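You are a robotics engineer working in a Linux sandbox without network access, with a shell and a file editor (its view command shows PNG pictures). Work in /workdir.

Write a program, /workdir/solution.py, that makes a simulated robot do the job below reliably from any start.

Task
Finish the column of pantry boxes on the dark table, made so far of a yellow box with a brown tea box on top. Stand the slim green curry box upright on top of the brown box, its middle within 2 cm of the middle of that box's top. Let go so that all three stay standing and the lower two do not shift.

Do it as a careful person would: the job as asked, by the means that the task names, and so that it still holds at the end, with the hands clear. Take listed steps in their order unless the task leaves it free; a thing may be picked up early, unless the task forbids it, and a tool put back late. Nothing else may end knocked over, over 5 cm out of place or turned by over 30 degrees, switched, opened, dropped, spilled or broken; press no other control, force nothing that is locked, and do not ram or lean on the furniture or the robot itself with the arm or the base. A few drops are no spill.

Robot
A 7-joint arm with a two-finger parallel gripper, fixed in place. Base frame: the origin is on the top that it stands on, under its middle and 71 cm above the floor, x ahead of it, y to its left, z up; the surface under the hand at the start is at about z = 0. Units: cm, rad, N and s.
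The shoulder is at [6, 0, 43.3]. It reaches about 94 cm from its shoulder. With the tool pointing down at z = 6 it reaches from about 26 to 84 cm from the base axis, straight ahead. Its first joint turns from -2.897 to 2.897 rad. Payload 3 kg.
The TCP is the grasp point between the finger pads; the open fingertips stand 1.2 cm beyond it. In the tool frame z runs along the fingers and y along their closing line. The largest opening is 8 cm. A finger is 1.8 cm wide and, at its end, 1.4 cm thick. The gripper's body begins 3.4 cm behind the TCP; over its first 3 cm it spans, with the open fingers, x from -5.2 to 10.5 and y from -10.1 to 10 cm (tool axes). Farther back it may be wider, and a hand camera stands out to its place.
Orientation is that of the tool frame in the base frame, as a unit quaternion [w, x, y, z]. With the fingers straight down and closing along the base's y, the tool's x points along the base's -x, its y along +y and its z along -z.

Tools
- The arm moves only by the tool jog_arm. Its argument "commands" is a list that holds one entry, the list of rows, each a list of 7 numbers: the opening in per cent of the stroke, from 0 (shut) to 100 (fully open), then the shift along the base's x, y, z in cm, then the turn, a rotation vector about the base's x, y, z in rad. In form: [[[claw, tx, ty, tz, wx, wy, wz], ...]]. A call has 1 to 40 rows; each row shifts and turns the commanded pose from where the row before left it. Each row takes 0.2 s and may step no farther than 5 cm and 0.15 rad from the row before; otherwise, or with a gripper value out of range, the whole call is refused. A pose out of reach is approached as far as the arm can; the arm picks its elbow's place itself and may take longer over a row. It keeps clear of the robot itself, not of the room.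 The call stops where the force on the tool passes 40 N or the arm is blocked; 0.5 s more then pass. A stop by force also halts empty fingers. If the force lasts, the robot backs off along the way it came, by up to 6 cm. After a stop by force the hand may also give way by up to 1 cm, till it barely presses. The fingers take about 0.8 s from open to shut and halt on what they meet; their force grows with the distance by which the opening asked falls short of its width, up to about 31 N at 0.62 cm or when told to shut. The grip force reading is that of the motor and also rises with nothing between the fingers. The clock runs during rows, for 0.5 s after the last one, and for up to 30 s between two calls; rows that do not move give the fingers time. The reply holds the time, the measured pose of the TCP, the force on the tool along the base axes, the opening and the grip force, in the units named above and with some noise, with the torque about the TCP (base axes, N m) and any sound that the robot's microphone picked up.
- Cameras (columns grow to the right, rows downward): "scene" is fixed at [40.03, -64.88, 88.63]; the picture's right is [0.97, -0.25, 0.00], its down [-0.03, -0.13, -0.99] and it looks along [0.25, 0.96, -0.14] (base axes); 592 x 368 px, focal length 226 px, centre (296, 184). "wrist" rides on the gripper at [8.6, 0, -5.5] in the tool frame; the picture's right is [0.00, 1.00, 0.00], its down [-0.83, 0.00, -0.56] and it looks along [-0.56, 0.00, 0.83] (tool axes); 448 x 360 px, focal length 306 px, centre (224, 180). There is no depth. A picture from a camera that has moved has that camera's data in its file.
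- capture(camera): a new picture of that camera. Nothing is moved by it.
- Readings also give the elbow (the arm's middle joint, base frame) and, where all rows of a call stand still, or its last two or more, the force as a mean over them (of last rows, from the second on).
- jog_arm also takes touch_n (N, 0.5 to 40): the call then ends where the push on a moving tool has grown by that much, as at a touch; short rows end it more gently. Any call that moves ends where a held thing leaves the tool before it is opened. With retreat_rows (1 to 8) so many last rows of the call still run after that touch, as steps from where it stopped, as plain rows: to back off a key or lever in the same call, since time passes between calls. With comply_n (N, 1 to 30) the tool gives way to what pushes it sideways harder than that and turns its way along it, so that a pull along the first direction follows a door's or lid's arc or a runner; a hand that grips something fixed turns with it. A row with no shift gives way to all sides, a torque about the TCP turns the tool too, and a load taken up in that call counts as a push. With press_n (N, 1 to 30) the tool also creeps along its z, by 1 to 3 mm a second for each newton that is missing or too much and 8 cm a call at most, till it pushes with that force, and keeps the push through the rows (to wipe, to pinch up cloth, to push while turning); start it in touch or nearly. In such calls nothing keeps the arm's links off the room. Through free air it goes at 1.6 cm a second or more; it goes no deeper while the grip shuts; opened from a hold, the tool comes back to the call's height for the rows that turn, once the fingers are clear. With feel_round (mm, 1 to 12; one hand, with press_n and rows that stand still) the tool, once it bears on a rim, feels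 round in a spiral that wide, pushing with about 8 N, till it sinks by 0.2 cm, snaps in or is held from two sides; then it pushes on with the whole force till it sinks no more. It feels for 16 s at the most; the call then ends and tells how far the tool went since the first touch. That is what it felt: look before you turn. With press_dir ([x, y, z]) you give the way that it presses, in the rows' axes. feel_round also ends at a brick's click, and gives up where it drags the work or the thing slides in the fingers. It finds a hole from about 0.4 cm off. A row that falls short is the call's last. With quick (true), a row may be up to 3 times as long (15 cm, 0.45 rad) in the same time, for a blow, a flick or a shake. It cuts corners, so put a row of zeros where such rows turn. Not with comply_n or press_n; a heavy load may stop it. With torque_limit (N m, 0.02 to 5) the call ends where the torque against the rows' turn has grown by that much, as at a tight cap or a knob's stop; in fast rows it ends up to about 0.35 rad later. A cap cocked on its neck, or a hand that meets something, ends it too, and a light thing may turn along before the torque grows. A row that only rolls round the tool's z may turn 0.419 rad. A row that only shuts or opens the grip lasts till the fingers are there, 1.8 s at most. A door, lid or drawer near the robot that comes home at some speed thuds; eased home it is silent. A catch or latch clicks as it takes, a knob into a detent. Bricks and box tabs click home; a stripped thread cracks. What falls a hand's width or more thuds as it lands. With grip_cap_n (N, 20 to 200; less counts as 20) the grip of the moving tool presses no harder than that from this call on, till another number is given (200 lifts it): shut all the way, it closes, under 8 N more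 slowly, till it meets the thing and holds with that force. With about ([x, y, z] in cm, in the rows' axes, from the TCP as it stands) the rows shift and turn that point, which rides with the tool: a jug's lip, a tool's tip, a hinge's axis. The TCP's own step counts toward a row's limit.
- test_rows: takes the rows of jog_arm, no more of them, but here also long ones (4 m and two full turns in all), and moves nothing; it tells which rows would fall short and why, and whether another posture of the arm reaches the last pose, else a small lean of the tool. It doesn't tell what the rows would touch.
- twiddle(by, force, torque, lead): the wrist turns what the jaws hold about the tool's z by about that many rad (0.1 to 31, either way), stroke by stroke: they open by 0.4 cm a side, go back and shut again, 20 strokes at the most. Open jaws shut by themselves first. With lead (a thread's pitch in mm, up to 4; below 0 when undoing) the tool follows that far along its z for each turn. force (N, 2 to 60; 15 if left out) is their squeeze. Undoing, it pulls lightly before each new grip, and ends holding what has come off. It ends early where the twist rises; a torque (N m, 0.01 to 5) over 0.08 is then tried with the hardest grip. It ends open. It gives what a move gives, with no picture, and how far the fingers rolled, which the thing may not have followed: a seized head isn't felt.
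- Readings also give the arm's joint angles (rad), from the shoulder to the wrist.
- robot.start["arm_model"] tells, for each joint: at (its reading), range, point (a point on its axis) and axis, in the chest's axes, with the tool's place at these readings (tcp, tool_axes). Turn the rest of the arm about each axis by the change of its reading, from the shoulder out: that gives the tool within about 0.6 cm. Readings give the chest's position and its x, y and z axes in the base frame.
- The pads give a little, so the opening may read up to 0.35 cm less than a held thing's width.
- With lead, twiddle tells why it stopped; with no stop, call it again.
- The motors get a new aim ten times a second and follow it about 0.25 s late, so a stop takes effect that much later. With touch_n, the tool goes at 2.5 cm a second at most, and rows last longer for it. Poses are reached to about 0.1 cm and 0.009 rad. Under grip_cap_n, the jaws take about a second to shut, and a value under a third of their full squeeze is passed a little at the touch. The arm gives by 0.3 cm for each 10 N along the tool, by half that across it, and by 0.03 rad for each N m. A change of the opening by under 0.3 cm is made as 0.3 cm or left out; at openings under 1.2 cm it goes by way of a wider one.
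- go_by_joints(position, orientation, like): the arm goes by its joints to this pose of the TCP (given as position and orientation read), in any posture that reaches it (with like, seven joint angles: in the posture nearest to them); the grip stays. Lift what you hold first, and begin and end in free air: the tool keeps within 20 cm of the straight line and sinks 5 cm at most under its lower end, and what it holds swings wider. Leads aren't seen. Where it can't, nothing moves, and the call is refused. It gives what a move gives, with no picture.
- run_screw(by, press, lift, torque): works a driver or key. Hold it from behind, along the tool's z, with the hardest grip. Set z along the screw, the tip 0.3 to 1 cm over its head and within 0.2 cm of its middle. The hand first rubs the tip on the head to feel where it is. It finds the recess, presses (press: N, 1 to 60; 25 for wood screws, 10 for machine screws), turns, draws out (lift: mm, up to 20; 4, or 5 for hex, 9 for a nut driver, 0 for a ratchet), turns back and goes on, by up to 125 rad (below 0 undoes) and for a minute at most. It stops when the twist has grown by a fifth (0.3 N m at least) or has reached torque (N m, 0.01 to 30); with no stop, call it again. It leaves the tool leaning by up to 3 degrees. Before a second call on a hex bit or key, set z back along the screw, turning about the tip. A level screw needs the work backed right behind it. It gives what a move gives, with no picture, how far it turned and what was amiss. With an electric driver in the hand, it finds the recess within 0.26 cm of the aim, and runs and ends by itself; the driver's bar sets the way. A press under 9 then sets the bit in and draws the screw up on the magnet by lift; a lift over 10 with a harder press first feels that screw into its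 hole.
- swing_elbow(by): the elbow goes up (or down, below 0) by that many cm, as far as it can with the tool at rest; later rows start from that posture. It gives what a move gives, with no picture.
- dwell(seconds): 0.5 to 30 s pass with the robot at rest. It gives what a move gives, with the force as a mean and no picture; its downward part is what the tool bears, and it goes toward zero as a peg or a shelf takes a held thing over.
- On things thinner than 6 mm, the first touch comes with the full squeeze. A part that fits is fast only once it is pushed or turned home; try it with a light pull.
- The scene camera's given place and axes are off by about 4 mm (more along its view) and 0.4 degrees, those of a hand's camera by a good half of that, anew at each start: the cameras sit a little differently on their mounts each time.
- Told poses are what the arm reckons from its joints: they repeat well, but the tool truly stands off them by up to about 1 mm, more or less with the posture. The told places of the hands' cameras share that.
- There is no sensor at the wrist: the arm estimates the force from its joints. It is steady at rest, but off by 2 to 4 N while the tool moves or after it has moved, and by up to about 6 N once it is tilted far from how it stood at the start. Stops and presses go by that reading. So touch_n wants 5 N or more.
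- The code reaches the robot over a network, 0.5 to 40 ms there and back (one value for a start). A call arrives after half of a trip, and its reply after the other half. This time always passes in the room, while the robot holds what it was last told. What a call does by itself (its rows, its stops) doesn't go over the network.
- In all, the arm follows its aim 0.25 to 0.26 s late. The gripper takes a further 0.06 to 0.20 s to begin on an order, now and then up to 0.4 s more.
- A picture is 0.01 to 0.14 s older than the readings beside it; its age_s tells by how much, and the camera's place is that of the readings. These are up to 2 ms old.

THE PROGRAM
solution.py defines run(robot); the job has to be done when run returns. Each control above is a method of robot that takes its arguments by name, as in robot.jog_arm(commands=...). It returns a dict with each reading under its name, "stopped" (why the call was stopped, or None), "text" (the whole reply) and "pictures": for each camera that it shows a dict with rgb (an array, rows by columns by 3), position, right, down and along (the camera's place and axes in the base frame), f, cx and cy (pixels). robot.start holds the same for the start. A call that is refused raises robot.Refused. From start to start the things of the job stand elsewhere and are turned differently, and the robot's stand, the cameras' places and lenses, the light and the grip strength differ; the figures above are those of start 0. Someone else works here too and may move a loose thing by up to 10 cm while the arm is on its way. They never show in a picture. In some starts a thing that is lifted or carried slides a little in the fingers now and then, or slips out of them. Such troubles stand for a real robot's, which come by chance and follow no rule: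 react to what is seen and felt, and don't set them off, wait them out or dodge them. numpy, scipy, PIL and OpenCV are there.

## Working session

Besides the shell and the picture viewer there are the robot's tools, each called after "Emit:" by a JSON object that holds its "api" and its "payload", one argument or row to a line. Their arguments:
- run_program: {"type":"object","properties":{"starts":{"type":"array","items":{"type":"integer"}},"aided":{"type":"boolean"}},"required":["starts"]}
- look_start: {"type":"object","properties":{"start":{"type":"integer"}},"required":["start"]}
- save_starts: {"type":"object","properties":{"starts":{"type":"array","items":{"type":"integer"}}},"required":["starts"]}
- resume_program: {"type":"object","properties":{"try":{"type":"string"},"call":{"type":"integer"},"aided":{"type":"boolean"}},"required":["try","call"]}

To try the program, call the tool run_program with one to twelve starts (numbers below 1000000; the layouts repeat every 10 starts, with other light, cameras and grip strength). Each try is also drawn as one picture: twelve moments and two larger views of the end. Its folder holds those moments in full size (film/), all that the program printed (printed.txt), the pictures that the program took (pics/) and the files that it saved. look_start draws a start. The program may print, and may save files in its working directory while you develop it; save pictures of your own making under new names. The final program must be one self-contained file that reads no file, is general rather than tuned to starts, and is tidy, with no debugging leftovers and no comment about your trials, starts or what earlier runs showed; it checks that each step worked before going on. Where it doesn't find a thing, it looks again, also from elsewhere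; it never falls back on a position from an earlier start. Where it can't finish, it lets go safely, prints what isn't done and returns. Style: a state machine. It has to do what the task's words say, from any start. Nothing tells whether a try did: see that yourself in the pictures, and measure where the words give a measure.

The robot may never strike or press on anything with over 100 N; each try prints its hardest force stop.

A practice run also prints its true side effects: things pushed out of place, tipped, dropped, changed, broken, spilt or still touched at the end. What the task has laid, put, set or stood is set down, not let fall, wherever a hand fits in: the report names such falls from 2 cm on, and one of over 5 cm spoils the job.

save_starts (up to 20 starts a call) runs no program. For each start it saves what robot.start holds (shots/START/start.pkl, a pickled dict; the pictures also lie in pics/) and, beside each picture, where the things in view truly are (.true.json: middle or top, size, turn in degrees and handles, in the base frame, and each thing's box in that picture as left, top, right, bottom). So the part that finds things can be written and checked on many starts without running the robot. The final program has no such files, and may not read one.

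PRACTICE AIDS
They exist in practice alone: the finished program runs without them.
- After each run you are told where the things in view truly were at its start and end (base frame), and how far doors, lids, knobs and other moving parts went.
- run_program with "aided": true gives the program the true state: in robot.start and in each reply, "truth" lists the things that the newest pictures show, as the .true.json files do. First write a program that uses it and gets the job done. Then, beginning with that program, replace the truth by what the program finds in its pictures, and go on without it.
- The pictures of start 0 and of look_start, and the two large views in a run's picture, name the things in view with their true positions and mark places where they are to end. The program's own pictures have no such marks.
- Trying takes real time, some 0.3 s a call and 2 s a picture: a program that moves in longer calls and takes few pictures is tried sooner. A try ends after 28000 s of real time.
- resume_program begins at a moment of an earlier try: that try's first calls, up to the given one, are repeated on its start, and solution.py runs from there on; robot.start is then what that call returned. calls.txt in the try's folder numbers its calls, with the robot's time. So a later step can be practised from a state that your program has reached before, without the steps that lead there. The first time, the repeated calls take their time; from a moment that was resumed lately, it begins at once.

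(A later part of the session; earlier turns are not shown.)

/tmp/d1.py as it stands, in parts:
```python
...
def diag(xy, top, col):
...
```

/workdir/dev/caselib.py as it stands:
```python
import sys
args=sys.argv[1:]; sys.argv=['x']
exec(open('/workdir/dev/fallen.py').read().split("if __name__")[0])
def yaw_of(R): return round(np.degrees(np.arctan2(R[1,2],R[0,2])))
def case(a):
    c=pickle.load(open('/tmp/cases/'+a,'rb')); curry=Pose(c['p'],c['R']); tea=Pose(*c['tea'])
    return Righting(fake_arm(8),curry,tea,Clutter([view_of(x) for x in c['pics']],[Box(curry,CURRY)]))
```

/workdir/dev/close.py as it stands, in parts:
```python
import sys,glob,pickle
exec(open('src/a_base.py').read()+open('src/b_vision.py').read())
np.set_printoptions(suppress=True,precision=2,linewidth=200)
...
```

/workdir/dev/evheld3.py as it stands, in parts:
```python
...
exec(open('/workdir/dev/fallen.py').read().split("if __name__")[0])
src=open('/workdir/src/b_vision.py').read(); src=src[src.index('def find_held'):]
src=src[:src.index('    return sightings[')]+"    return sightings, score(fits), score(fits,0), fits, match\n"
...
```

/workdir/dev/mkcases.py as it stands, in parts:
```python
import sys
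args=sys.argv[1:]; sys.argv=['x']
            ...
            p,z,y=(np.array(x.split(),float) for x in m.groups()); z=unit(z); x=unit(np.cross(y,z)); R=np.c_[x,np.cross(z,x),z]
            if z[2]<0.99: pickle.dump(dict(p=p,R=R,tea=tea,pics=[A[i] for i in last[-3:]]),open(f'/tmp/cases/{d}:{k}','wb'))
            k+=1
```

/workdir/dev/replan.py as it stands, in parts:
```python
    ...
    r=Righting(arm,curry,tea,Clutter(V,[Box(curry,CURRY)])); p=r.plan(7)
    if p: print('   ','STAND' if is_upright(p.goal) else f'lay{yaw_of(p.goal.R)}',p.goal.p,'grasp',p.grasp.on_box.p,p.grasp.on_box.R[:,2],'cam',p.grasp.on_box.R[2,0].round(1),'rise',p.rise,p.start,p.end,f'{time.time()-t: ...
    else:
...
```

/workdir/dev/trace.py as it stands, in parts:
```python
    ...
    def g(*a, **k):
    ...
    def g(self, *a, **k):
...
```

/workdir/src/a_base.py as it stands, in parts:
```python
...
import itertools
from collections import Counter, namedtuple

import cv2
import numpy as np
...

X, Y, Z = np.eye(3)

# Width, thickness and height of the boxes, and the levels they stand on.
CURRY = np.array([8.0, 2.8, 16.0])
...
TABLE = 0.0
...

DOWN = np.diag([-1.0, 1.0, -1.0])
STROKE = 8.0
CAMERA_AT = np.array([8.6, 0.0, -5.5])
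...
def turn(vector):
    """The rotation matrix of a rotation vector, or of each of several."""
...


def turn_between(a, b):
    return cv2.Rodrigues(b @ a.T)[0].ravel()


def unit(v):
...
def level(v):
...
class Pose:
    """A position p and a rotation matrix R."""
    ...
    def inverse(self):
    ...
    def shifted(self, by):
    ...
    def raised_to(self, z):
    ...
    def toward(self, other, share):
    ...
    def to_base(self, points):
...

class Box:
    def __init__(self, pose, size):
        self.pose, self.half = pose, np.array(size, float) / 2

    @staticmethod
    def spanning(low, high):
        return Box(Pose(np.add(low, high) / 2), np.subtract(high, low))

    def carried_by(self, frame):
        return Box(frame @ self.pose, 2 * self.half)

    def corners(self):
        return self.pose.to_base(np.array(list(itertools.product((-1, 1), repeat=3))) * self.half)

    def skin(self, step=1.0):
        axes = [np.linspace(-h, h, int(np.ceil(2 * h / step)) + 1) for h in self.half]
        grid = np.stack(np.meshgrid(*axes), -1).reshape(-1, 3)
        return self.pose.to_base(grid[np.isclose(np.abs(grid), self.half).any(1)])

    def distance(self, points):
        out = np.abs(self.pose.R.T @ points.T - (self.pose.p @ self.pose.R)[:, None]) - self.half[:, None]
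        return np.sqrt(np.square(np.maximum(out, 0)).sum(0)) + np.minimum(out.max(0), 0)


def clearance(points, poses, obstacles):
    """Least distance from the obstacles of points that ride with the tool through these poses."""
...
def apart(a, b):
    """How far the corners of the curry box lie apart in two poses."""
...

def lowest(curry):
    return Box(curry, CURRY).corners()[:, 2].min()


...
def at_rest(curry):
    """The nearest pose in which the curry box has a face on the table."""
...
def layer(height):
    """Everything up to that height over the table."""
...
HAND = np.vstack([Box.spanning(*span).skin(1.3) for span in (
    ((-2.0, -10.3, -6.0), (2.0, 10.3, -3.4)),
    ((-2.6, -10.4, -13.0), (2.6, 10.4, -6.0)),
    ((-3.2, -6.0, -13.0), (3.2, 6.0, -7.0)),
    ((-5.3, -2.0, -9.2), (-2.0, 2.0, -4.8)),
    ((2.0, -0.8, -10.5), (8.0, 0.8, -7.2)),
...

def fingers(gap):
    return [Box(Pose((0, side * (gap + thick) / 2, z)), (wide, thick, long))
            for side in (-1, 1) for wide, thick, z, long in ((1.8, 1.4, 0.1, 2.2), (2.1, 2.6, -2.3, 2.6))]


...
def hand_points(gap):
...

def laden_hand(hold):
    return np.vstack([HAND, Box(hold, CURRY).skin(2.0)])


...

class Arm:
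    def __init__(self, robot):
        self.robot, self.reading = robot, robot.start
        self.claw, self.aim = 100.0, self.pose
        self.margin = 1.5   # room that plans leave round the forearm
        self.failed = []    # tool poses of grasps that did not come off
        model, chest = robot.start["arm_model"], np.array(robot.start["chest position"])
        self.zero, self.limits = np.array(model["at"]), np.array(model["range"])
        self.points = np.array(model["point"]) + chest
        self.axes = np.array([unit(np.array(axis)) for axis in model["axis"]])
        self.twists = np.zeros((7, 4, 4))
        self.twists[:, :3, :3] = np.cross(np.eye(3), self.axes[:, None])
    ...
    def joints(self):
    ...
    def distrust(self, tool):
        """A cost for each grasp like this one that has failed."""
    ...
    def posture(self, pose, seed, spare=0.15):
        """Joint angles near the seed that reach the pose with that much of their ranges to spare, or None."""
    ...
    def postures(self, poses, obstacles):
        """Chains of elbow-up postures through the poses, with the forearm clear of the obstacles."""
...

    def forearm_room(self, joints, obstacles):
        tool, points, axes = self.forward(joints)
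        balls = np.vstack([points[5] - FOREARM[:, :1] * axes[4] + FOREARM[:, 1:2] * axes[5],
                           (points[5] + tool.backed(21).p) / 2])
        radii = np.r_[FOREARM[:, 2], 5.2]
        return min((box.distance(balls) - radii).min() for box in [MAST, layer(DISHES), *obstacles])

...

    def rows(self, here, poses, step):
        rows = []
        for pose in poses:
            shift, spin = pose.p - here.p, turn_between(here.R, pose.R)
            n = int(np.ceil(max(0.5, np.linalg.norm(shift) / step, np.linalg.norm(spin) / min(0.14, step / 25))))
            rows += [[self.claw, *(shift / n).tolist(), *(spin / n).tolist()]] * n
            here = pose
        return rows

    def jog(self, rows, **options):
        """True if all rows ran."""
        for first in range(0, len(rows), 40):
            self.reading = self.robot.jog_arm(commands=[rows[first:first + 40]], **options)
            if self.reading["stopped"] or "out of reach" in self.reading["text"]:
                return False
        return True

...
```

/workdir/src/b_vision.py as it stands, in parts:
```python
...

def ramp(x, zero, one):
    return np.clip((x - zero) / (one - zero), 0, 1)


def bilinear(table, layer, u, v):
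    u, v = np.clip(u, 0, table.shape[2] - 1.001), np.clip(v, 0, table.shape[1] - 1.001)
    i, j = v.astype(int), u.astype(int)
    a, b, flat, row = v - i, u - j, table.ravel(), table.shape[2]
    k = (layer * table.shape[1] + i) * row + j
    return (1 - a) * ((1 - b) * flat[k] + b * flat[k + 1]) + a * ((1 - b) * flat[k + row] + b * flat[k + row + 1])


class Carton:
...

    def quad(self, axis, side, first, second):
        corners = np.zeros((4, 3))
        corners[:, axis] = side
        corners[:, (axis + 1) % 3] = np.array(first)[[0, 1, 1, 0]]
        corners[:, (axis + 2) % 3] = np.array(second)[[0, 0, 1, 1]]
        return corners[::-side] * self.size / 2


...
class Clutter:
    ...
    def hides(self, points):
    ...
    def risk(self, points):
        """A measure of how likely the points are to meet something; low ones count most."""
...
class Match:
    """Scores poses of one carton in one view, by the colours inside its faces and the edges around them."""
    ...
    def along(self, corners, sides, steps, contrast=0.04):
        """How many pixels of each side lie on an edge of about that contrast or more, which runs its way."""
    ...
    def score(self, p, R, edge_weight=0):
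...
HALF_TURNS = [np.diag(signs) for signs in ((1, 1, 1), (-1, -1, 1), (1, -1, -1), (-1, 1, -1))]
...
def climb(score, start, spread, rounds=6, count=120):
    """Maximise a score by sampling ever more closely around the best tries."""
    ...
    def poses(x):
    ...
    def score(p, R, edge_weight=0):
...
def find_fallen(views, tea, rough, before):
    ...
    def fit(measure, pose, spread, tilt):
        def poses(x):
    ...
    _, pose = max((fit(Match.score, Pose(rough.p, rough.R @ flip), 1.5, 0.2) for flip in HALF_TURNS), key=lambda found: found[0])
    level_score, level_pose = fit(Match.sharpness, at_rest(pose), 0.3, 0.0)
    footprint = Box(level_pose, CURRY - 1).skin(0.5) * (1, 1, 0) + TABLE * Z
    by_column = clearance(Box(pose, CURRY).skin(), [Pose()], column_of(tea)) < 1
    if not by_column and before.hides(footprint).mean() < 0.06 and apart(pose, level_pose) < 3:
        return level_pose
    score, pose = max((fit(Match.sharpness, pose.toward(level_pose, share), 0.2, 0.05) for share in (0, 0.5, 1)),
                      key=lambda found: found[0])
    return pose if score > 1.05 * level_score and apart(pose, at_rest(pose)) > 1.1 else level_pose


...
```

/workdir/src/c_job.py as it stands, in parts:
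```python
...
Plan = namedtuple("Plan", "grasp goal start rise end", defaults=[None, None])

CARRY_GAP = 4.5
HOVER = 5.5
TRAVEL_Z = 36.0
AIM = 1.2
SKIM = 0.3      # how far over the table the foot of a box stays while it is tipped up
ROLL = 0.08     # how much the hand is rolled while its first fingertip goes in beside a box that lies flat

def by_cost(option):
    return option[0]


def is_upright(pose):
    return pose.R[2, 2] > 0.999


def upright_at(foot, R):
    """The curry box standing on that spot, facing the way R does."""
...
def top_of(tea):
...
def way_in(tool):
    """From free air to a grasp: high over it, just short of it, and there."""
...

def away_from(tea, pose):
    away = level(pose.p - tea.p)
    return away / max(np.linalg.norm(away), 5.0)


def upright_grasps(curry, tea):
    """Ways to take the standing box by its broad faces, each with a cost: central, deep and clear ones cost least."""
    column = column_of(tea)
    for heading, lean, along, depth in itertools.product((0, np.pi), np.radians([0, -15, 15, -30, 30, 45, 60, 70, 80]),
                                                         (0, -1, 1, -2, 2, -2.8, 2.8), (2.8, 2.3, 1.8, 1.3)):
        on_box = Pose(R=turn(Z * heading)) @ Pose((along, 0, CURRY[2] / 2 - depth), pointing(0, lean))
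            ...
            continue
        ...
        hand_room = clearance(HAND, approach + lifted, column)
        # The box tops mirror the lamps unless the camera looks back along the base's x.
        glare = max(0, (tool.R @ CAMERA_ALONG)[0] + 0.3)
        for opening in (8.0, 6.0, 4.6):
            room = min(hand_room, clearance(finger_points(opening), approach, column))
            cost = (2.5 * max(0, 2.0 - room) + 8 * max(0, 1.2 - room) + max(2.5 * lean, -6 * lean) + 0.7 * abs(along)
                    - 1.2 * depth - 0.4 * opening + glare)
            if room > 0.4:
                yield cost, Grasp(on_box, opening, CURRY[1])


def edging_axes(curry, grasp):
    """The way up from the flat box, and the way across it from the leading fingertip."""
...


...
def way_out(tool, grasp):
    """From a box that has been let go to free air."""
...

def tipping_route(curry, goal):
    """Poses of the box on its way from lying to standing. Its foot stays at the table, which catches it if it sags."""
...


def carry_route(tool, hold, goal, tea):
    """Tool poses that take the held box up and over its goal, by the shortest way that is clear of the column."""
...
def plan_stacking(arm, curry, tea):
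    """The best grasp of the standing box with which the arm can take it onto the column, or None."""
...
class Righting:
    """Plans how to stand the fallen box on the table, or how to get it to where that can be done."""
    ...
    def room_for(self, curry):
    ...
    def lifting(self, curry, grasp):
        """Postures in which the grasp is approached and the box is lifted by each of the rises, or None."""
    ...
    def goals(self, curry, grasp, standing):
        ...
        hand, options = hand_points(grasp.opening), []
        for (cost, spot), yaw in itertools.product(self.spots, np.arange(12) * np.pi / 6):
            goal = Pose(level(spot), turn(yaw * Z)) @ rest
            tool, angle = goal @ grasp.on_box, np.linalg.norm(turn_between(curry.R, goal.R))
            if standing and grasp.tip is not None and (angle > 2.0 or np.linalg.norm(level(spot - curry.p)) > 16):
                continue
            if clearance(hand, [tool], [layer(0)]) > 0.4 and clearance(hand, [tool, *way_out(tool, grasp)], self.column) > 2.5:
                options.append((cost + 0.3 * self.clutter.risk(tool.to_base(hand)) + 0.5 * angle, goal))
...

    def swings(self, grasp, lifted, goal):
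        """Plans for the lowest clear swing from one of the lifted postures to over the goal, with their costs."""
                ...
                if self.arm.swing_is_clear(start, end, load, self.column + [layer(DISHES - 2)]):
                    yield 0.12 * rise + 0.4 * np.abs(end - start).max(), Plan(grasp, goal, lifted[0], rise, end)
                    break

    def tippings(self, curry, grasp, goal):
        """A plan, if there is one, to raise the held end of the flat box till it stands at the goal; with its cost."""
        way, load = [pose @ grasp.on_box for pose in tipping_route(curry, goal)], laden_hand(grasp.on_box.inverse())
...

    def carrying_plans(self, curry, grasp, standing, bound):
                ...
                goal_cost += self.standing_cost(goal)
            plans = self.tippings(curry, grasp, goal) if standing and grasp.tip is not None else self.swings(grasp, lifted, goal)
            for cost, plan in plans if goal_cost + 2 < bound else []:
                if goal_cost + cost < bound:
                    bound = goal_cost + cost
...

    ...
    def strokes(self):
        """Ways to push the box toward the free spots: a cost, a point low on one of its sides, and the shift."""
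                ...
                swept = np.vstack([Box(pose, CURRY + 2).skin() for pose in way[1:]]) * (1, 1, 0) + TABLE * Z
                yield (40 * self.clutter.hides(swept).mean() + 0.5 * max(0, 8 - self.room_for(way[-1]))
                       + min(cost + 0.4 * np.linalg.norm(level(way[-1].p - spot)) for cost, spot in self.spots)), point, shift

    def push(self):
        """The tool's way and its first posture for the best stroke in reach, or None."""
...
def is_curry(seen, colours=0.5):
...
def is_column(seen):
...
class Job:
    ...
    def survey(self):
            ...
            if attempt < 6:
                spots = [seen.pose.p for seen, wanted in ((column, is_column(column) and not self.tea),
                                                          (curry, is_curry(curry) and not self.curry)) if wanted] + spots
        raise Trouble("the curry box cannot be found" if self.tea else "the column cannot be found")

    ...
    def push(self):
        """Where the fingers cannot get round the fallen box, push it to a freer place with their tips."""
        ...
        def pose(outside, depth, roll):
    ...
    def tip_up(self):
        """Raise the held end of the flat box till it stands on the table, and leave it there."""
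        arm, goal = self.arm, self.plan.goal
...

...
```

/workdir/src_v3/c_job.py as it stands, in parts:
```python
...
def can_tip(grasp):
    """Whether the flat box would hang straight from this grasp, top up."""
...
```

```bash
cd /workdir; python - <<'E'
p='/workdir/src/b_vision.py'; s=open(p).read()
def rep(a,b):
    global s
    assert s.count(a)==1,a
    s=s.replace(a,b)
rep('''    return pose if score > 1.05 * level_score and apart(pose, at_rest(pose)) > 1.1 else level_pose
''','''    rights_itself = abs(pose.R[2, 2]) > np.cos(CURRY[1] / CURRY[2])
    return level_pose if rights_itself or score < 1.05 * level_score or apart(pose, at_rest(pose)) < 1.1 else pose
''')
open(p,'w').write(s)
E
export OMP_NUM_THREADS=1; python dev/replan.py 075_start221:0; sed -i 's/if z\[2\]<0.99: pickle/if z[2]<0.995: pickle/' dev/mkcases.py; python dev/mkcases.py 075_start221 075_start160 075_start137 075_start140 075_start130; ls /tmp/cases | grep 075 | tr '\n' ' '
cat > dev/upmap.py <<'E'
exec(open('/workdir/dev/caselib.py').read())
from multiprocessing import Pool
r0=case(args[0]); tea=r0.tea
def one(a):
    x,y,yaw=a; curry=Pose((tea.p[0]+x,tea.p[1]+y,8),turn(np.radians(yaw)*Z))
    if r0.room_for(curry)<0.05: return '#'
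    if plan_stacking(r0.arm,curry,tea): return '.'
    r=Righting.__new__(Righting); r.__dict__.update(r0.__dict__); r.curry=curry
    return 'p' if r.push() else 'X'
xs=np.arange(-12,7,1.5); ys=[12,10.5,9,8,7,6,5.2,4.5,3,0]
with Pool(2) as P:
  for yaw in map(float,args[1].split(',')):
    R=P.map(one,[(x,y,yaw) for y in ys for x in xs],1); print('yaw',yaw,'x from',xs[0],'step 1.5')
    for i,y in enumerate(ys): print(f'{y:5}',' '.join(R[i*len(xs):(i+1)*len(xs)]),flush=True)
E
time timeout 550 python dev/upmap.py 075_start221:0 0
```

```text
075_start221:0 [26.9, 55.4, 8.0] 0 err [0.03 0.14 0.  ] top [-0. -0.  1.] front [-0.04  1.    0.  ]
   upright False
075_start130:0 075_start137:0 075_start137:1 075_start140:1 075_start140:2 075_start160:0 075_start160:1 075_start160:2 075_start160:3 075_start160:4 075_start160:5 075_start221:0 yaw 0.0 x from -12.0 step 1.5
   12 . . . . . . . . . . . . .
 10.5 . . . . . . . . . . . . .
    9 . . . . . . . . . . . . .
    8 . . . . . . . X X X . . .
    7 . . . . . . X X X X X . .
    6 . . . . . . X X X X X . .
  5.2 . . . . . . X X X X X . .
  4.5 . . . . . . X X X X X . .
    3 . . # # # # # # # # # # #
    0 . . # # # # # # # # # # #
real	1m9.239s
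user	2m8.634s
sys	0m0.281s
```

```bash
cd /workdir; cat > /tmp/w5.py <<'E'
exec(open('/workdir/dev/caselib.py').read())
from multiprocessing import Pool
r0=case('075_start221:0'); tea=r0.tea; arm=r0.arm
src=open('/workdir/src/c_job.py').read(); src=src[src.index('def upright_grasps'):src.index('def edging_axes')]
for a,b in zip(args[::2],args[1::2]): assert a in src; src=src.replace(a,b)
exec(src)
def one(a):
    x,y,yaw=a; curry=Pose((tea.p[0]+x,tea.p[1]+y,8),turn(np.radians(yaw)*Z))
    G=list(upright_grasps(curry,tea)); n=sum(bool(next(arm.postures(way_in(curry@g.on_box),r0.column),None)) for c,g in G[:400])
    return f'{len(G):3}/{n:<3}'+('+' if n and plan_stacking(arm,curry,tea) else ' ')
xs=[-3,-1.5,0,1.5,3]; ys=[8,7,6,5.2,4.6]
with Pool(2) as P:
    R=P.map(one,[(x,y,0) for y in ys for x in xs],1)
    for i,y in enumerate(ys): print(f'{y:5}',' '.join(R[i*len(xs):(i+1)*len(xs)]),flush=True)
E
export OMP_NUM_THREADS=1; python /tmp/w5.py; echo; python /tmp/w5.py "(8.0, 6.0, 4.6)" "(8.0, 6.0, 4.6, 3.8)" "-2.8, 2.8)" "-2.8, 2.8, -3.5, 3.5)" "(2.8, 2.3, 1.8, 1.3)" "(2.8, 2.3, 1.8, 1.3, 0.6)"
```

```text
    8  54/54 +   0/0      0/0      0/0     54/22 +
    7   0/0      0/0      0/0      0/0      0/0   
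    6   0/0      0/0      0/0      0/0      0/0   
  5.2   0/0      0/0      0/0      0/0      0/0   
  4.6   0/0      0/0      0/0      0/0      0/0   

    8 255/255+ 102/102   66/47   102/50   255/138+
    7  77/77    14/14     0/0     14/9     77/42  
    6   0/0      0/0      0/0      0/0      0/0   
  5.2   0/0      0/0      0/0      0/0      0/0   
  4.6   0/0      0/0      0/0      0/0      0/0   
```

```bash
cd /workdir; cat > /tmp/w6.py <<'E'
exec(open('/workdir/dev/caselib.py').read())
r0=case('075_start221:0'); tea=r0.tea; arm=r0.arm
src=open('/workdir/src/c_job.py').read(); src=src[src.index('def upright_grasps'):src.index('def edging_axes')]
for a,b in (("(8.0, 6.0, 4.6)","(8.0, 6.0, 4.6, 3.8)"),("-2.8, 2.8)","-2.8, 2.8, -3.5, 3.5)")): src=src.replace(a,b)
exec(src)
for x,y in ((-1.5,8),(-3,7),(0,8)):
  curry=Pose((tea.p[0]+x,tea.p[1]+y,8))
  G=sorted(upright_grasps(curry,tea),key=by_cost); print(x,y,len(G))
  for c,g in G[:60:8]:
    tool,hold=curry@g.on_box,g.on_box.inverse()
    for R in (tea.R@f for f in HALF_TURNS[:2]):
        goal=upright_at(top_of(tea),R); poses=way_in(tool)+carry_route(tool,hold,goal,tea)+[goal@g.on_box]
        n=max([k for k in range(1,8) if next(arm.postures(poses[:k],r0.column),None)]+[0])
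        ch=next(arm.postures(poses[:n],r0.column),None) if n else None
        nx=arm.posture(poses[n],ch[-1]) if ch and n<7 else None
        print(round(c,1),g.on_box.p,tool.R[:,2],g.opening,'n',n,ch and ch[-1],nx,None if nx is None else round(arm.forearm_room(nx,r0.column),1))
E
export OMP_NUM_THREADS=1; python /tmp/w6.py
```

```text
-1.5 8 72
8.1 [-3.5  0.   6.7] [ 0.5  -0.   -0.87] 3.8 n 7 [ 1.34 -0.05 -0.04  2.23 -0.65  0.93 -1.44] None None
8.1 [-3.5  0.   6.7] [ 0.5  -0.   -0.87] 3.8 n 5 [ 1.25 -0.06 -0.03  2.23 -0.31  0.48 -2.62] None None
9.4 [-3.5  0.   5.2] [ 0.71 -0.   -0.71] 3.8 n 7 [ 1.44 -0.02 -0.07  2.27 -0.98  0.99 -1.16] None None
9.4 [-3.5  0.   5.2] [ 0.71 -0.   -0.71] 3.8 n 5 [ 1.52  0.28 -0.06  1.74 -0.76  1.39 -1.11] [ 1.04  0.38 -0.23  1.57  0.63  1.78  0.76] 22.9
9.9 [-3.5  0.   6.7] [ 0.5  -0.   -0.87] 4.6 n 7 [ 1.34 -0.05 -0.04  2.23 -0.65  0.93 -1.44] None None
9.9 [-3.5  0.   6.7] [ 0.5  -0.   -0.87] 4.6 n 5 [ 1.25 -0.06 -0.03  2.23 -0.31  0.48 -2.62] None None
10.4 [-2.8  0.   5.7] [ 0.87 -0.   -0.5 ] 3.8 n 7 [ 1.53  0.02 -0.09  2.27 -1.24  1.14 -0.96] None None
10.4 [-2.8  0.   5.7] [ 0.87 -0.   -0.5 ] 3.8 n 5 [ 1.59  0.34 -0.08  1.72 -0.97  1.52 -1.03] [ 1.28  0.56 -0.64  1.45  0.95  2.11  0.68] 22.0
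10.8 [-3.5  0.   5.2] [ 0.94 -0.   -0.34] 3.8 n 7 [ 1.6   0.08 -0.1   2.28 -1.36  1.27 -0.83] None None
10.8 [-3.5  0.   5.2] [ 0.94 -0.   -0.34] 3.8 n 5 [ 1.64  0.4  -0.09  1.72 -1.09  1.62 -0.97] [ 1.48  0.93 -1.18  1.34  1.42  2.53  0.6 ] 21.5
11.0 [-3.5  0.   6.2] [ 0.98 -0.   -0.17] 3.8 n 7 [ 1.65  0.12 -0.11  2.28 -1.47  1.41 -0.76] None None
11.0 [-3.5  0.   6.2] [ 0.98 -0.   -0.17] 3.8 n 5 [ 0.57 -0.08  0.68  2.32 -2.58  0.56 -0.38] None None
11.3 [-3.5  0.   5.2] [ 0.5   0.   -0.87] 3.8 n 7 [ 1.57 -0.04 -0.26  2.25 -0.68  0.9   1.73] None None
11.3 [-3.5  0.   5.2] [ 0.5   0.   -0.87] 3.8 n 7 [ 1.21  0.29 -0.32  1.76  0.49  1.47 -2.39] None None
11.9 [-3.5  0.   5.7] [ 0.5   0.   -0.87] 3.8 n 7 [ 1.57 -0.04 -0.26  2.24 -0.67  0.91  1.72] None None
11.9 [-3.5  0.   5.7] [ 0.5   0.   -0.87] 3.8 n 7 [ 1.23  0.29 -0.33  1.75  0.49  1.48 -2.39] None None
-3 7 55
6.8 [-2.8  0.   6.7] [ 0.26 -0.   -0.97] 3.8 n 7 [ 1.24 -0.04 -0.01  2.18 -0.31  0.93 -1.73] None None
6.8 [-2.8  0.   6.7] [ 0.26 -0.   -0.97] 3.8 n 5 [ 1.29  0.07  0.03  1.95 -0.26  1.   -2.01] None None
8.0 [-3.5  0.   5.7] [ 0.5  -0.   -0.87] 3.8 n 7 [ 1.34 -0.04 -0.04  2.24 -0.66  0.91 -1.43] None None
8.0 [-3.5  0.   5.7] [ 0.5  -0.   -0.87] 3.8 n 5 [ 1.28 -0.08 -0.04  2.28 -0.34  0.46 -2.58] None None
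8.8 [-2.8  0.   6.7] [ 0.26  0.   -0.97] 3.8 n 7 [ 1.22 -0.04  0.02  2.18 -0.31  0.93  1.41] None None
8.8 [-2.8  0.   6.7] [ 0.26  0.   -0.97] 3.8 n 7 [ 1.04  0.15 -0.03  1.9   0.24  1.25 -2.23] None None
9.1 [-3.5  0.   6.7] [ 0.71 -0.   -0.71] 3.8 n 7 [ 1.44 -0.04 -0.07  2.26 -0.97  1.01 -1.19] None None
9.1 [-3.5  0.   6.7] [ 0.71 -0.   -0.71] 3.8 n 5 [ 1.53  0.13 -0.04  1.94 -0.86  1.18 -1.26] [ 1.04  0.37 -0.23  1.54  0.64  1.81  0.78] 22.7
9.5 [-2.8  0.   6.7] [ 0.87 -0.   -0.5 ] 3.8 n 7 [ 1.52  0.01 -0.09  2.27 -1.23  1.14 -0.98] None None
9.5 [-2.8  0.   6.7] [ 0.87 -0.   -0.5 ] 3.8 n 5 [ 1.61  0.3  -0.07  1.75 -0.96  1.55 -1.02] [ 1.26  0.54 -0.61  1.44  0.94  2.11  0.7 ] 22.2
10.4 [-3.5  0.   6.2] [ 0.5   0.   -0.87] 3.8 n 7 [ 1.64 -0.05 -0.33  2.24 -0.67  0.92  1.72] None None
10.4 [-3.5  0.   6.2] [ 0.5   0.   -0.87] 3.8 n 7 [ 1.36  0.3  -0.49  1.74  0.53  1.51 -2.41] None None
11.0 [-3.5  0.   6.7] [ 0.5   0.   -0.87] 3.8 n 7 [ 1.64 -0.06 -0.33  2.23 -0.67  0.94  1.71] None None
11.0 [-3.5  0.   6.7] [ 0.5   0.   -0.87] 3.8 n 7 [ 1.37  0.3  -0.5   1.74  0.53  1.52 -2.41] None None
0 8 52
9.0 [3.5 0.  5.2] [-0.71  0.   -0.71] 3.8 n 7 [0.82 0.4  0.05 1.64 0.55 1.66 0.76] None None
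9.0 [3.5 0.  5.2] [-0.71  0.   -0.71] 3.8 n 7 [ 0.13 -0.06  1.23  2.27 -0.94  0.94 -1.18] None None
10.1 [3.5 0.  5.7] [-0.87  0.   -0.5 ] 3.8 n 7 [0.76 0.53 0.06 1.51 0.7  1.87 0.76] None None
10.1 [3.5 0.  5.7] [-0.87  0.   -0.5 ] 3.8 n 4 [0.85 0.98 0.07 1.11 0.71 1.78 0.79] None None
10.6 [3.5 0.  5.7] [-0.94  0.   -0.34] 3.8 n 1 [0.74 1.15 0.12 0.66 0.84 2.14 1.  ] None None
10.6 [3.5 0.  5.7] [-0.94  0.   -0.34] 3.8 n 1 [0.74 1.15 0.12 0.66 0.84 2.14 1.  ] None None
11.0 [-2.8  0.   6.2] [ 0.87 -0.   -0.5 ] 3.8 n 7 [ 1.52  0.01 -0.09  2.27 -1.23  1.14 -0.97] None None
11.0 [-2.8  0.   6.2] [ 0.87 -0.   -0.5 ] 3.8 n 5 [ 1.57  0.34 -0.08  1.71 -0.98  1.51 -1.05] [ 1.34  0.58 -0.72  1.44  0.99  2.14  0.67] 21.3
11.3 [3.5 0.  6.7] [-0.87  0.   -0.5 ] 3.8 n 7 [0.76 0.52 0.06 1.5  0.7  1.89 0.77] None None
11.3 [3.5 0.  6.7] [-0.87  0.   -0.5 ] 3.8 n 4 [0.85 0.97 0.07 1.11 0.71 1.79 0.8 ] None None
11.7 [2.8 0.  6.7] [-0.98  0.   -0.17] 3.8 n 0 None None None
11.7 [2.8 0.  6.7] [-0.98  0.   -0.17] 3.8 n 0 None None None
12.6 [-3.5  0.   6.2] [ 0.98 -0.   -0.17] 3.8 n 7 [ 1.65  0.12 -0.11  2.28 -1.47  1.41 -0.76] None None
12.6 [-3.5  0.   6.2] [ 0.98 -0.   -0.17] 3.8 n 5 [ 0.55 -0.06  0.68  2.3  -2.61  0.55 -0.37] None None
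```

```bash
cd /workdir; cp -r src src_v7; python - <<'E'
p='/workdir/src/c_job.py'; s=open(p).read()
def rep(a,b):
    global s
    assert s.count(a)==1,a
    s=s.replace(a,b)
rep("(0, -1, 1, -2, 2, -2.8, 2.8), (2.8, 2.3, 1.8, 1.3)):","(0, -1, 1, -2, 2, -2.8, 2.8, -3.5, 3.5), (2.8, 2.3, 1.8, 1.3)):")
rep("for opening in (8.0, 6.0, 4.6):","for opening in (8.0, 6.0, 4.6, 3.8):")
rep('''                    - 1.2 * depth - 0.4 * opening + glare)
''','''                    - 1.2 * depth - 0.4 * opening + glare + 8 * max(0, 4.6 - opening, abs(along) - 2.8))
''')
rep('''            tool, angle = goal @ grasp.on_box, np.linalg.norm(turn_between(curry.R, goal.R))
            if standing and grasp.tip is not None and (angle > 2.0 or np.linalg.norm(level(spot - curry.p)) > 16):
                continue
''','''            tool, angle = goal @ grasp.on_box, np.linalg.norm(turn_between(curry.R, goal.R))
            if standing and grasp.tip is not None and not can_tip(curry, goal):
                continue
''')
rep('''def tipping_route(''','''def can_tip(curry, goal):
    """Whether a box that lies level is near enough to a standing pose to be tipped up into it."""
    return (is_upright(goal) and np.linalg.norm(level(goal.p - curry.p)) < 16
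            and np.linalg.norm(turn_between(curry.R, goal.R)) < 2.0 and np.abs(curry.R[2]).max() > 0.999)


def tipping_route(''')
rep('''                    yield 0.12 * rise + 0.4 * np.abs(end - start).max(), Plan(grasp, goal, lifted[0], rise, end)
''','''                    yield (0.12 * rise + 0.4 * np.abs(end - start).max() + 3 * is_upright(goal),
                           Plan(grasp, goal, lifted[0], rise, end))
''')
rep('''            plans = self.tippings(curry, grasp, goal) if standing and grasp.tip is not None else self.swings(grasp, lifted, goal)
            for cost, plan in plans if goal_cost + 2 < bound else []:
''','''            plans = itertools.chain(self.tippings(curry, grasp, goal) if can_tip(curry, goal) else [],
                                    self.swings(grasp, lifted, goal) if grasp.tip is None or not standing else [])
            for cost, plan in plans if goal_cost + 2 < bound else []:
''')
rep("raise the held end of the flat box till it stands at the goal","raise the held end of the box till it stands at the goal")
rep("Raise the held end of the flat box till it stands on the table","Raise the held end of the lying box till it stands on the table")
open(p,'w').write(s)
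E
cat > dev/plancases.py <<'E'
exec(open('/workdir/dev/caselib.py').read())
from multiprocessing import Pool
def one(a):
    r=case(a); t=time.time(); p=r.plan(7); c=r.curry
    s=f'{a} {c.p} top{c.R[:,2]} '
    if p: s+=f"{'STAND' if is_upright(p.goal) else 'lay'+str(yaw_of(p.goal.R))} {p.goal.p[:2]} g{p.grasp.on_box.p}{p.grasp.on_box.R[:,2]} cam{p.grasp.on_box.R[2,0]:.1f} rise{p.rise}"
    else: s+='NONE push '+str(bool(r.push()))
    return re.sub(' +',' ',s)+f' {time.time()-t:.0f}s'
with Pool(2) as P:
    for s in P.imap(one,args): print(s,flush=True)
E
export OMP_NUM_THREADS=1; python - <<'E' > /tmp/edge.txt
import pickle,glob,os
print(' '.join(os.path.basename(f) for f in sorted(glob.glob('/tmp/cases/*')) if 1.6<pickle.load(open(f,'rb'))['p'][2]<8.2))
E
cat /tmp/edge.txt; time python dev/plancases.py $(cat /tmp/edge.txt)
```

```text
071_start144:0 071_start144:1 071_start144:3 071_start145:0 071_start146:3 071_start146:4 071_start155:1 072_start153:0 075_start130:0 075_start160:0 075_start160:1
071_start144:0 [ 4.87 70.82 2.72] top[-0.99 -0.14 -0.05] lay158 [28. 66.] g[ 0. -0.79 -0.18][ 0. 0.87 -0.5 ] cam-0.9 rise9.0 7s
071_start144:1 [ 2.36 71.53 2.77] top[-0.7 -0.7 -0.13] lay-135 [20. 70.] g[ 0. -0.69 0.56][0. 0.97 0.26] cam1.0 rise9.0 8s
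071_start144:3 [ 2.18 71.52 2.52] top[-0.7 -0.7 -0.11] lay-135 [22. 70.] g[ 0. -0.69 0.56][0. 0.97 0.26] cam1.0 rise9.0 20s
071_start145:0 [31.14 61.86 4. ] top[ 0.99 -0.11 -0. ] STAND [22. 66.] g[-2.2 0. 6.8][ 0.97 0. -0.26] cam1.0 rise24.0 19s
071_start146:3 [25.42 78.83 4. ] top[-0.03 1. -0. ] lay32 [24. 70.] g[2.2 0. 0. ][-0.97 0. 0.26] cam1.0 rise9.0 42s
071_start146:4 [23.8 69.64 4. ] top[ 1. 0.03 -0. ] STAND [28. 66.] g[1.2 0. 6.8][-1. 0. 0.] cam1.0 rise0.3 13s
071_start155:1 [19.66 56.61 7.75] top[ 0.01 -0.46 0.89] STAND [20. 66.] g[-2.8 0. 5.2][ 0.87 -0. -0.5 ] cam0.9 rise24.0 23s
072_start153:0 [25.53 57.35 7.88] top[ 0.05 -0.42 0.91] STAND [28. 66.] g[-2.8 0. 0. ][ 0.97 -0. -0.26] cam1.0 rise24.0 2s
075_start130:0 [31.81 57.92 4. ] top[ 1. -0.03 0. ] STAND [22. 74.] g[-2.2 0. 6.8][ 0.97 0. -0.26] cam1.0 rise24.0 31s
075_start160:0 [26.36 59.97 4. ] top[ 0.98 -0.18 0. ] lay20 [16. 64.] g[-1.2 0. -6.8][ 0.71 -0. 0.71] cam0.7 rise9.0 69s
075_start160:1 [15.74 63.86 4. ] top[0.95 0.32 0. ] STAND [22. 66.] g[-2.2 0. 6.8][ 0.87 0. -0.5 ] cam0.9 rise0.3 8s
real	2m21.180s
user	4m1.843s
sys	0m0.513s
```

```bash
cd /workdir; cat src/[abc]_*.py > /tmp/final.py; python - <<'E'
import ast,collections
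src=open('/tmp/final.py').read(); t=ast.parse(src)
use=collections.Counter()
for n in ast.walk(t):
    if isinstance(n,ast.Name) and isinstance(n.ctx,ast.Load): use[n.id]+=1
    if isinstance(n,ast.Attribute) and isinstance(n.ctx,ast.Load): use[n.attr]+=1
for n in ast.walk(t):
    if isinstance(n,(ast.FunctionDef,ast.ClassDef)) and not use[n.name] and not n.name.startswith('__'): print('unused def',n.name)
    if isinstance(n,ast.Attribute) and isinstance(n.ctx,ast.Store) and not use[n.attr]: print('unused attr',n.attr)
for n in t.body:
    if isinstance(n,ast.Assign):
        for x in ast.walk(n):
            if isinstance(x,ast.Name) and isinstance(x.ctx,ast.Store) and not use[x.id]: print('unused const',x.id)
for f in ast.walk(t):
    if isinstance(f,ast.FunctionDef):
        loads={x.id for x in ast.walk(f) if isinstance(x,ast.Name) and isinstance(x.ctx,ast.Load)}
        for x in ast.walk(f):
            if isinstance(x,ast.Name) and isinstance(x.ctx,ast.Store) and x.id not in loads and x.id!='_': print('unused local',f.name,x.id)
        for a in f.args.args:
            if a.arg not in loads and a.arg!='self': print('unused arg',f.name,a.arg)
L=src.split('\n'); print(len(L),'lines; >120:',sum(len(l)>120 for l in L))
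for i,l in enumerate(L):
    if len(l)>120: print(i+1,len(l),l.strip()[:130])
E
```

```text
1438 lines; >120: 22
128 126 return min((box.carried_by(pose.inverse()).distance(points).min() for pose in poses for box in obstacles), default=np.inf)
258 123 return Pose(p[-1], R[-1]) @ self.tool, p + (R @ self.points[..., None])[..., 0], (R @ self.axes[..., None])[..., 0]
293 130 if abs(joints[5]) < 0.3 or len(chain) > 1 and (joints[5] * chain[-1][5] < 0 or abs(joints[4] - chain[-1][4]) > 1):
541 122 edges = (weights * self.along(corners, sides, 24)).sum() / max((weights * np.linalg.norm(sides, axis=2)).sum(), 1)
549 121 PLACES = np.array([(x, y) for x in range(-100, 101, 2) for y in range(-100, 101, 2) if 20 < np.hypot(x, y) < 105], float)
574 125 p, R = poses(climb(lambda x: score(*poses(x), edge_weight), np.zeros(3), spread * np.array([1, 1, 0.2]), 6, count)[None])
659 129 _, pose = max((fit(Match.score, Pose(rough.p, rough.R @ flip), 1.5, 0.2) for flip in HALF_TURNS), key=lambda found: found[0])
836 122 route = [start.shifted(up * (above.p[2] - tool.p[2]) * Z), start.toward(above, over).raised_to(above.p[2]), above]
853 126 for _, grasp in sorted(upright_grasps(curry, tea), key=lambda option: option[0] + arm.distrust(curry @ option[1].on_box)):
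897 124 cost += 15 * (after < min(0, before)) + max(0, tip[2] - TABLE - size[2] + grasp.entry) + 4 * (2.1 - grasp.entry)
918 127 if clearance(hand, [tool], [layer(0)]) > 0.4 and clearance(hand, [tool, *way_out(tool, grasp)], self.column) > 2.5:
939 125 yield 2 + 0.3 * max(self.clutter.risk(pose.to_base(load)) for pose in way), Plan(grasp, goal, chain[0], SKIM)
961 126 options = sorted((option for option in options if option[0] < 12 and self.lifting(curry, option[1])), key=by_cost)
987 123 for (x, y), reach in itertools.product([(-1, 0), (1, 0), *itertools.product((-0.7, 0, 0.7), (-1, 1))], (4, 8, 12)):
995 126 + min(cost + 0.4 * np.linalg.norm(level(way[-1].p - spot)) for cost, spot in self.spots)), point, shift
1000 137 for (cost, point, shift), lean, heading in itertools.product(self.strokes(), np.radians([0, 25, 50]), np.arange(12) * np.pi / 6):
1005 130 if (clearance(hand, way[1:3], box) > 0.6 and clearance(HAND, [start.shifted(3 * unit(shift))], box + [layer(0)]) > 0.5
1008 126 options.append((cost + 0.3 * risk + lean + 3 * self.arm.distrust(start), way + [way[-1].raised_to(TRAVEL_Z)]))
1076 121 (curry, is_curry(curry) and not self.curry)) if wanted] + spots
1339 123 """Whether the box sits in the fingers as was thought. One that had fallen may sag more, or be hidden by dishes."""
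1355 121 if clearance(hand_points(arm.gap), path, obstacles) > 2.5 and min(pose.p[2] for pose in path) > TRAVEL_Z - 4:
1409 125 """Open pads still cling to a box as wide as the stroke: twist them to and fro as they rise, till it stays behind."""
```

```bash
cd /workdir; python - <<'E'
def edit(p,pairs):
    s=open(p).read()
    for a,b in pairs:
        assert s.count(a)==1,a
        s=s.replace(a,b)
    open(p,'w').write(s)
edit('src/a_base.py',[
('''    return min((box.carried_by(pose.inverse()).distance(points).min() for pose in poses for box in obstacles), default=np.inf)
''','''    return min((box.carried_by(pose.inverse()).distance(points).min() for pose in poses for box in obstacles),
               default=np.inf)
'''),
('''        return Pose(p[-1], R[-1]) @ self.tool, p + (R @ self.points[..., None])[..., 0], (R @ self.axes[..., None])[..., 0]
''','''        points, axes = (R @ self.points[..., None])[..., 0] + p, (R @ self.axes[..., None])[..., 0]
        return Pose(p[-1], R[-1]) @ self.tool, points, axes
'''),
('''                if abs(joints[5]) < 0.3 or len(chain) > 1 and (joints[5] * chain[-1][5] < 0 or abs(joints[4] - chain[-1][4]) > 1):
''','''                spun = len(chain) > 1 and (joints[5] * chain[-1][5] < 0 or abs(joints[4] - chain[-1][4]) > 1)
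                if spun or abs(joints[5]) < 0.3:
'''),
('''def turn_between(a, b):
''','''def turn_between(a, b):
    """The rotation vector that takes one rotation matrix to another."""
'''),
('''class Box:
''','''class Box:
    """A cuboid with its middle at a pose."""

'''),
('''    def skin(self, step=1.0):
''','''    def skin(self, step=1.0):
        """Points all over its surface."""
'''),
('''    def distance(self, points):
''','''    def distance(self, points):
        """How far each point lies outside it; negative within."""
'''),
('''def lowest(curry):
''','''def lowest(curry):
    """The height of the curry box's lowest corner."""
'''),
('''def fingers(gap):
''','''def fingers(gap):
    """The fingers at that opening, as boxes in the tool frame."""
'''),
('''def laden_hand(hold):
''','''def laden_hand(hold):
    """Points on the hand and on the curry box that it holds in that pose."""
'''),
('''class Arm:
''','''class Arm:
    """The arm's kinematics and moves, and its latest readings."""

'''),
('''    def rows(self, here, poses, step):
''','''    def rows(self, here, poses, step):
        """Rows for jog_arm that lead from here through the poses."""
'''),
('''        """True if all rows ran."""
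''','''        """Run any number of rows. True if all of them ran."""
'''),
('''    def forearm_room(self, joints, obstacles):
''','''    def forearm_room(self, joints, obstacles):
        """Least distance of the forearm from the obstacles, the mast and the things on the table."""
'''),
])
edit('src/b_vision.py',[
('''        edges = (weights * self.along(corners, sides, 24)).sum() / max((weights * np.linalg.norm(sides, axis=2)).sum(), 1)
''','''        length = (weights * np.linalg.norm(sides, axis=2)).sum()
        edges = (weights * self.along(corners, sides, 24)).sum() / max(length, 1)
'''),
('''PLACES = np.array([(x, y) for x in range(-100, 101, 2) for y in range(-100, 101, 2) if 20 < np.hypot(x, y) < 105], float)
''','''PLACES = np.array([xy for xy in itertools.product(range(-100, 101, 2), repeat=2) if 20 < np.hypot(*xy) < 105], float)
'''),
('''    p, R = poses(climb(lambda x: score(*poses(x), edge_weight), np.zeros(3), spread * np.array([1, 1, 0.2]), 6, count)[None])
''','''
    best = climb(lambda x: score(*poses(x), edge_weight), np.zeros(3), spread * np.array([1, 1, 0.2]), 6, count)
    p, R = poses(best[None])
'''),
('''    _, pose = max((fit(Match.score, Pose(rough.p, rough.R @ flip), 1.5, 0.2) for flip in HALF_TURNS), key=lambda found: found[0])
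''','''    _, pose = max((fit(Match.score, Pose(rough.p, rough.R @ flip), 1.5, 0.2) for flip in HALF_TURNS), key=first)
'''),
('''                      key=lambda found: found[0])
''','''                      key=first)
'''),
('''def bilinear(table, layer, u, v):
''','''def bilinear(table, layer, u, v):
    """Values between the pixels of one layer of a stack of pictures."""
'''),
('''def ramp(x, zero, one):
''','''def ramp(x, zero, one):
    """0 on one side, 1 on the other, and a straight slope between."""
'''),
])
edit('src/a_base.py',[
('''from collections import Counter, namedtuple
''','''from collections import Counter, namedtuple
from operator import itemgetter
'''),
('''X, Y, Z = np.eye(3)
''','''X, Y, Z = np.eye(3)
first = itemgetter(0)
'''),
('''        for first in range(0, len(rows), 40):
            self.reading = self.robot.jog_arm(commands=[rows[first:first + 40]], **options)
''','''        for done in range(0, len(rows), 40):
            self.reading = self.robot.jog_arm(commands=[rows[done:done + 40]], **options)
'''),
('''DOWN = np.diag([-1.0, 1.0, -1.0])
''','''# The tool pointing down, its largest opening, and its camera in the tool frame.
DOWN = np.diag([-1.0, 1.0, -1.0])
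'''),
])
edit('src/b_vision.py',[
('''    def quad(self, axis, side, first, second):
''','''    def quad(self, axis, side, span, other_span):
'''),
("np.array(first)[[0, 1, 1, 0]]","np.array(span)[[0, 1, 1, 0]]"),
("np.array(second)[[0, 0, 1, 1]]","np.array(other_span)[[0, 0, 1, 1]]"),
])
s=open('src/c_job.py').read()
s=s.replace('''def by_cost(option):
    return option[0]


''','').replace('key=by_cost','key=first')
open('src/c_job.py','w').write(s)
edit('src/c_job.py',[
('''CARRY_GAP = 4.5
HOVER = 5.5
TRAVEL_Z = 36.0
AIM = 1.2
''','''CARRY_GAP = 4.5 # how far over its goal a box is carried
HOVER = 5.5     # how far short of a grasp the hand stops to look
TRAVEL_Z = 36.0 # height at which the empty hand is over everything
AIM = 1.2       # how far off the middle the curry box may stand without being set again
'''),
('''        # The box tops mirror the lamps unless the camera looks back along the base's x.
''','''        # Glossy tops glare least when the camera looks back along the base's x.
'''),
('''        route = [start.shifted(up * (above.p[2] - tool.p[2]) * Z), start.toward(above, over).raised_to(above.p[2]), above]
''','''        route = [start.shifted(up * (above.p[2] - tool.p[2]) * Z),
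                 start.toward(above, over).raised_to(above.p[2]), above]
'''),
('''    for _, grasp in sorted(upright_grasps(curry, tea), key=lambda option: option[0] + arm.distrust(curry @ option[1].on_box)):
''','''    options = [(cost + arm.distrust(curry @ grasp.on_box), grasp) for cost, grasp in upright_grasps(curry, tea)]
    for _, grasp in sorted(options, key=first):
'''),
('''            cost += 15 * (after < min(0, before)) + max(0, tip[2] - TABLE - size[2] + grasp.entry) + 4 * (2.1 - grasp.entry)
''','''            raised = max(0, tip[2] - TABLE - size[2] + grasp.entry)
            cost += 15 * (after < min(0, before)) + raised + 4 * (2.1 - grasp.entry)
'''),
('''            if clearance(hand, [tool], [layer(0)]) > 0.4 and clearance(hand, [tool, *way_out(tool, grasp)], self.column) > 2.5:
''','''            if (clearance(hand, [tool], [layer(0)]) > 0.4
                    and clearance(hand, [tool, *way_out(tool, grasp)], self.column) > 2.5):
'''),
('''                yield 2 + 0.3 * max(self.clutter.risk(pose.to_base(load)) for pose in way), Plan(grasp, goal, chain[0], SKIM)
''','''                risk = max(self.clutter.risk(pose.to_base(load)) for pose in way)
                yield 2 + 0.3 * risk, Plan(grasp, goal, chain[0], SKIM)
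'''),
('''            options = sorted((option for option in options if option[0] < 12 and self.lifting(curry, option[1])), key=first)
            self.standing_costs[key] = next((0.5 * (cost + rest) + 32 / len(options) - 4 for cost, grasp in options[:3]
''','''            options = [(cost, grasp) for cost, grasp in options if cost < 12 and self.lifting(curry, grasp)]
            self.standing_costs[key] = next((0.5 * (cost + rest) + 32 / len(options) - 4
                                             for cost, grasp in sorted(options, key=first)[:3]
'''),
('''        for (x, y), reach in itertools.product([(-1, 0), (1, 0), *itertools.product((-0.7, 0, 0.7), (-1, 1))], (4, 8, 12)):
''','''        sides = [(-1, 0), (1, 0), *itertools.product((-0.7, 0, 0.7), (-1, 1))]
        for (x, y), reach in itertools.product(sides, (4, 8, 12)):
'''),
('''                yield (40 * self.clutter.hides(swept).mean() + 0.5 * max(0, 8 - self.room_for(way[-1]))
                       + min(cost + 0.4 * np.linalg.norm(level(way[-1].p - spot)) for cost, spot in self.spots)), point, shift
''','''                off_spot = min(cost + 0.4 * np.linalg.norm(level(way[-1].p - spot)) for cost, spot in self.spots)
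                cramped = 0.5 * max(0, 8 - self.room_for(way[-1]))
                yield 40 * self.clutter.hides(swept).mean() + cramped + off_spot, point, shift
'''),
('''        for (cost, point, shift), lean, heading in itertools.product(self.strokes(), np.radians([0, 25, 50]), np.arange(12) * np.pi / 6):
''','''        for (cost, point, shift), lean, heading in itertools.product(self.strokes(), np.radians([0, 25, 50]), HEADINGS):
'''),
("itertools.product(self.spots, np.arange(12) * np.pi / 6)","itertools.product(self.spots, HEADINGS)"),
('''SKIM = 0.3 ''','''HEADINGS = np.arange(12) * np.pi / 6
SKIM = 0.3 '''),
('''            if (clearance(hand, way[1:3], box) > 0.6 and clearance(HAND, [start.shifted(3 * unit(shift))], box + [layer(0)]) > 0.5
                    and clearance(hand, way[2:], self.column) > 1.2):
''','''            if (clearance(hand, way[1:3], box) > 0.6 and clearance(hand, way[2:], self.column) > 1.2
                    and clearance(HAND, [start.shifted(3 * unit(shift))], box + [layer(0)]) > 0.5):
'''),
('''                options.append((cost + 0.3 * risk + lean + 3 * self.arm.distrust(start), way + [way[-1].raised_to(TRAVEL_Z)]))
''','''                options.append((cost + 0.3 * risk + lean + 3 * self.arm.distrust(start),
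                                way + [way[-1].raised_to(TRAVEL_Z)]))
'''),
('''                spots = [seen.pose.p for seen, wanted in ((column, is_column(column) and not self.tea),
                                                          (curry, is_curry(curry) and not self.curry)) if wanted] + spots
''','''                glimpses = [(column, is_column(column) and not self.tea), (curry, is_curry(curry) and not self.curry)]
                spots = [seen.pose.p for seen, wanted in glimpses if wanted] + spots
'''),
('''"""Whether the box sits in the fingers as was thought. One that had fallen may sag more, or be hidden by dishes."""''',
 '''"""Whether the box sits in the fingers as was thought. A fallen one may sag more, or be hidden by dishes."""'''),
('''            if clearance(hand_points(arm.gap), path, obstacles) > 2.5 and min(pose.p[2] for pose in path) > TRAVEL_Z - 4:
''','''            high = min(pose.p[2] for pose in path) > TRAVEL_Z - 4
            if high and clearance(hand_points(arm.gap), path, obstacles) > 2.5:
'''),
('''"""Open pads still cling to a box as wide as the stroke: twist them to and fro as they rise, till it stays behind."""''',
 '''"""Open pads cling to a box as wide as the stroke: twist them to and fro as they rise, till it stays behind."""'''),
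('''def away_from(tea, pose):
''','''def away_from(tea, pose):
    """The level direction from the column to the pose; it fades out over the column."""
'''),
])
s=open('src/c_job.py').read()
i=s.index('CARRY_GAP = 4.5'); j=s.index('def is_upright')
s=s[:i]+'''CARRY_GAP = 4.5     # how far over its goal a box is carried
HOVER = 5.5         # how far short of a grasp the hand stops to look
TRAVEL_Z = 36.0     # height at which the empty hand is over everything
AIM = 1.2           # how far off the middle the curry box may stand without being set again
SKIM = 0.3          # how far over the table the foot of a box stays while it is tipped up
ROLL = 0.08         # how much the hand is rolled while its first fingertip goes in beside a box that lies flat
HEADINGS = np.arange(12) * np.pi / 6


'''+s[j:]
open('src/c_job.py','w').write(s)
E
cat src/[abc]_*.py > /tmp/final.py; awk 'length>120{print FILENAME":"FNR": "length}' /tmp/final.py; grep -n "\bfirst\b" /tmp/final.py | grep -v "key=first" | cut -c1-140; sed -i 's/key=by_cost/key=first/' /tmp/w6.py; export OMP_NUM_THREADS=1; python dev/plancases.py 075_start160:1 072_start153:0 074_start160:1 073_start130:0; python dev/replan.py 075_start221:0 072_start153:0 | cut -c1-150
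```

```text
17:first = itemgetter(0)
716:# tip, entry: where the box fills the whole stroke, the fingertip corner that goes in first (tool frame), and how deep.
727:ROLL = 0.08         # how much the hand is rolled while its first fingertip goes in beside a box that lies flat
934:        """Poses in which the box can be left, with their costs, cheapest first."""
1027:        """The tool's way and its first posture for the best stroke in reach, or None."""
1169:        Each fingertip in turn feels its top. Then the first goes down beside it and pushes it along,
075_start160:1 [15.74 63.86 4. ] top[0.95 0.32 0. ] STAND [22. 66.] g[-2.2 0. 6.8][ 0.87 0. -0.5 ] cam0.9 rise0.3 10s
072_start153:0 [25.53 57.35 7.88] top[ 0.05 -0.42 0.91] STAND [28. 66.] g[-2.8 0. 0. ][ 0.97 -0. -0.26] cam1.0 rise24.0 2s
074_start160:1 [16.02 65.99 1.4 ] top[0.85 0.53 0. ] STAND [22. 66.] g[-0. -0.69 6.24][-0. 0.97 -0.26] cam1.0 rise0.3 4s
073_start130:0 [13.58 47.64 1.4 ] top[-0.21 -0.98 0. ] NONE push True 7s
075_start221:0 [26.9, 55.4, 8.0] 0 err [0.03 0.14 0.  ] top [-0. -0.  1.] front [-0.04  1.    0.  ]
   upright False
072_start153:0 [25.6, 57.3, 7.8] 25 err [-0.07  0.05  0.08] top [ 0.05 -0.42  0.9 ] front [-0.07  0.9   0.43]
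    STAND [28. 66.  8.] grasp [-2.8  0.   0. ] [ 0.97 -0.   -0.26] cam 1.0 rise 24.0 [ 1.73  0.26 -0.05  2.19 -1.47  1.32 -0.26] [ 1.64  0.66 -0.11  1
```

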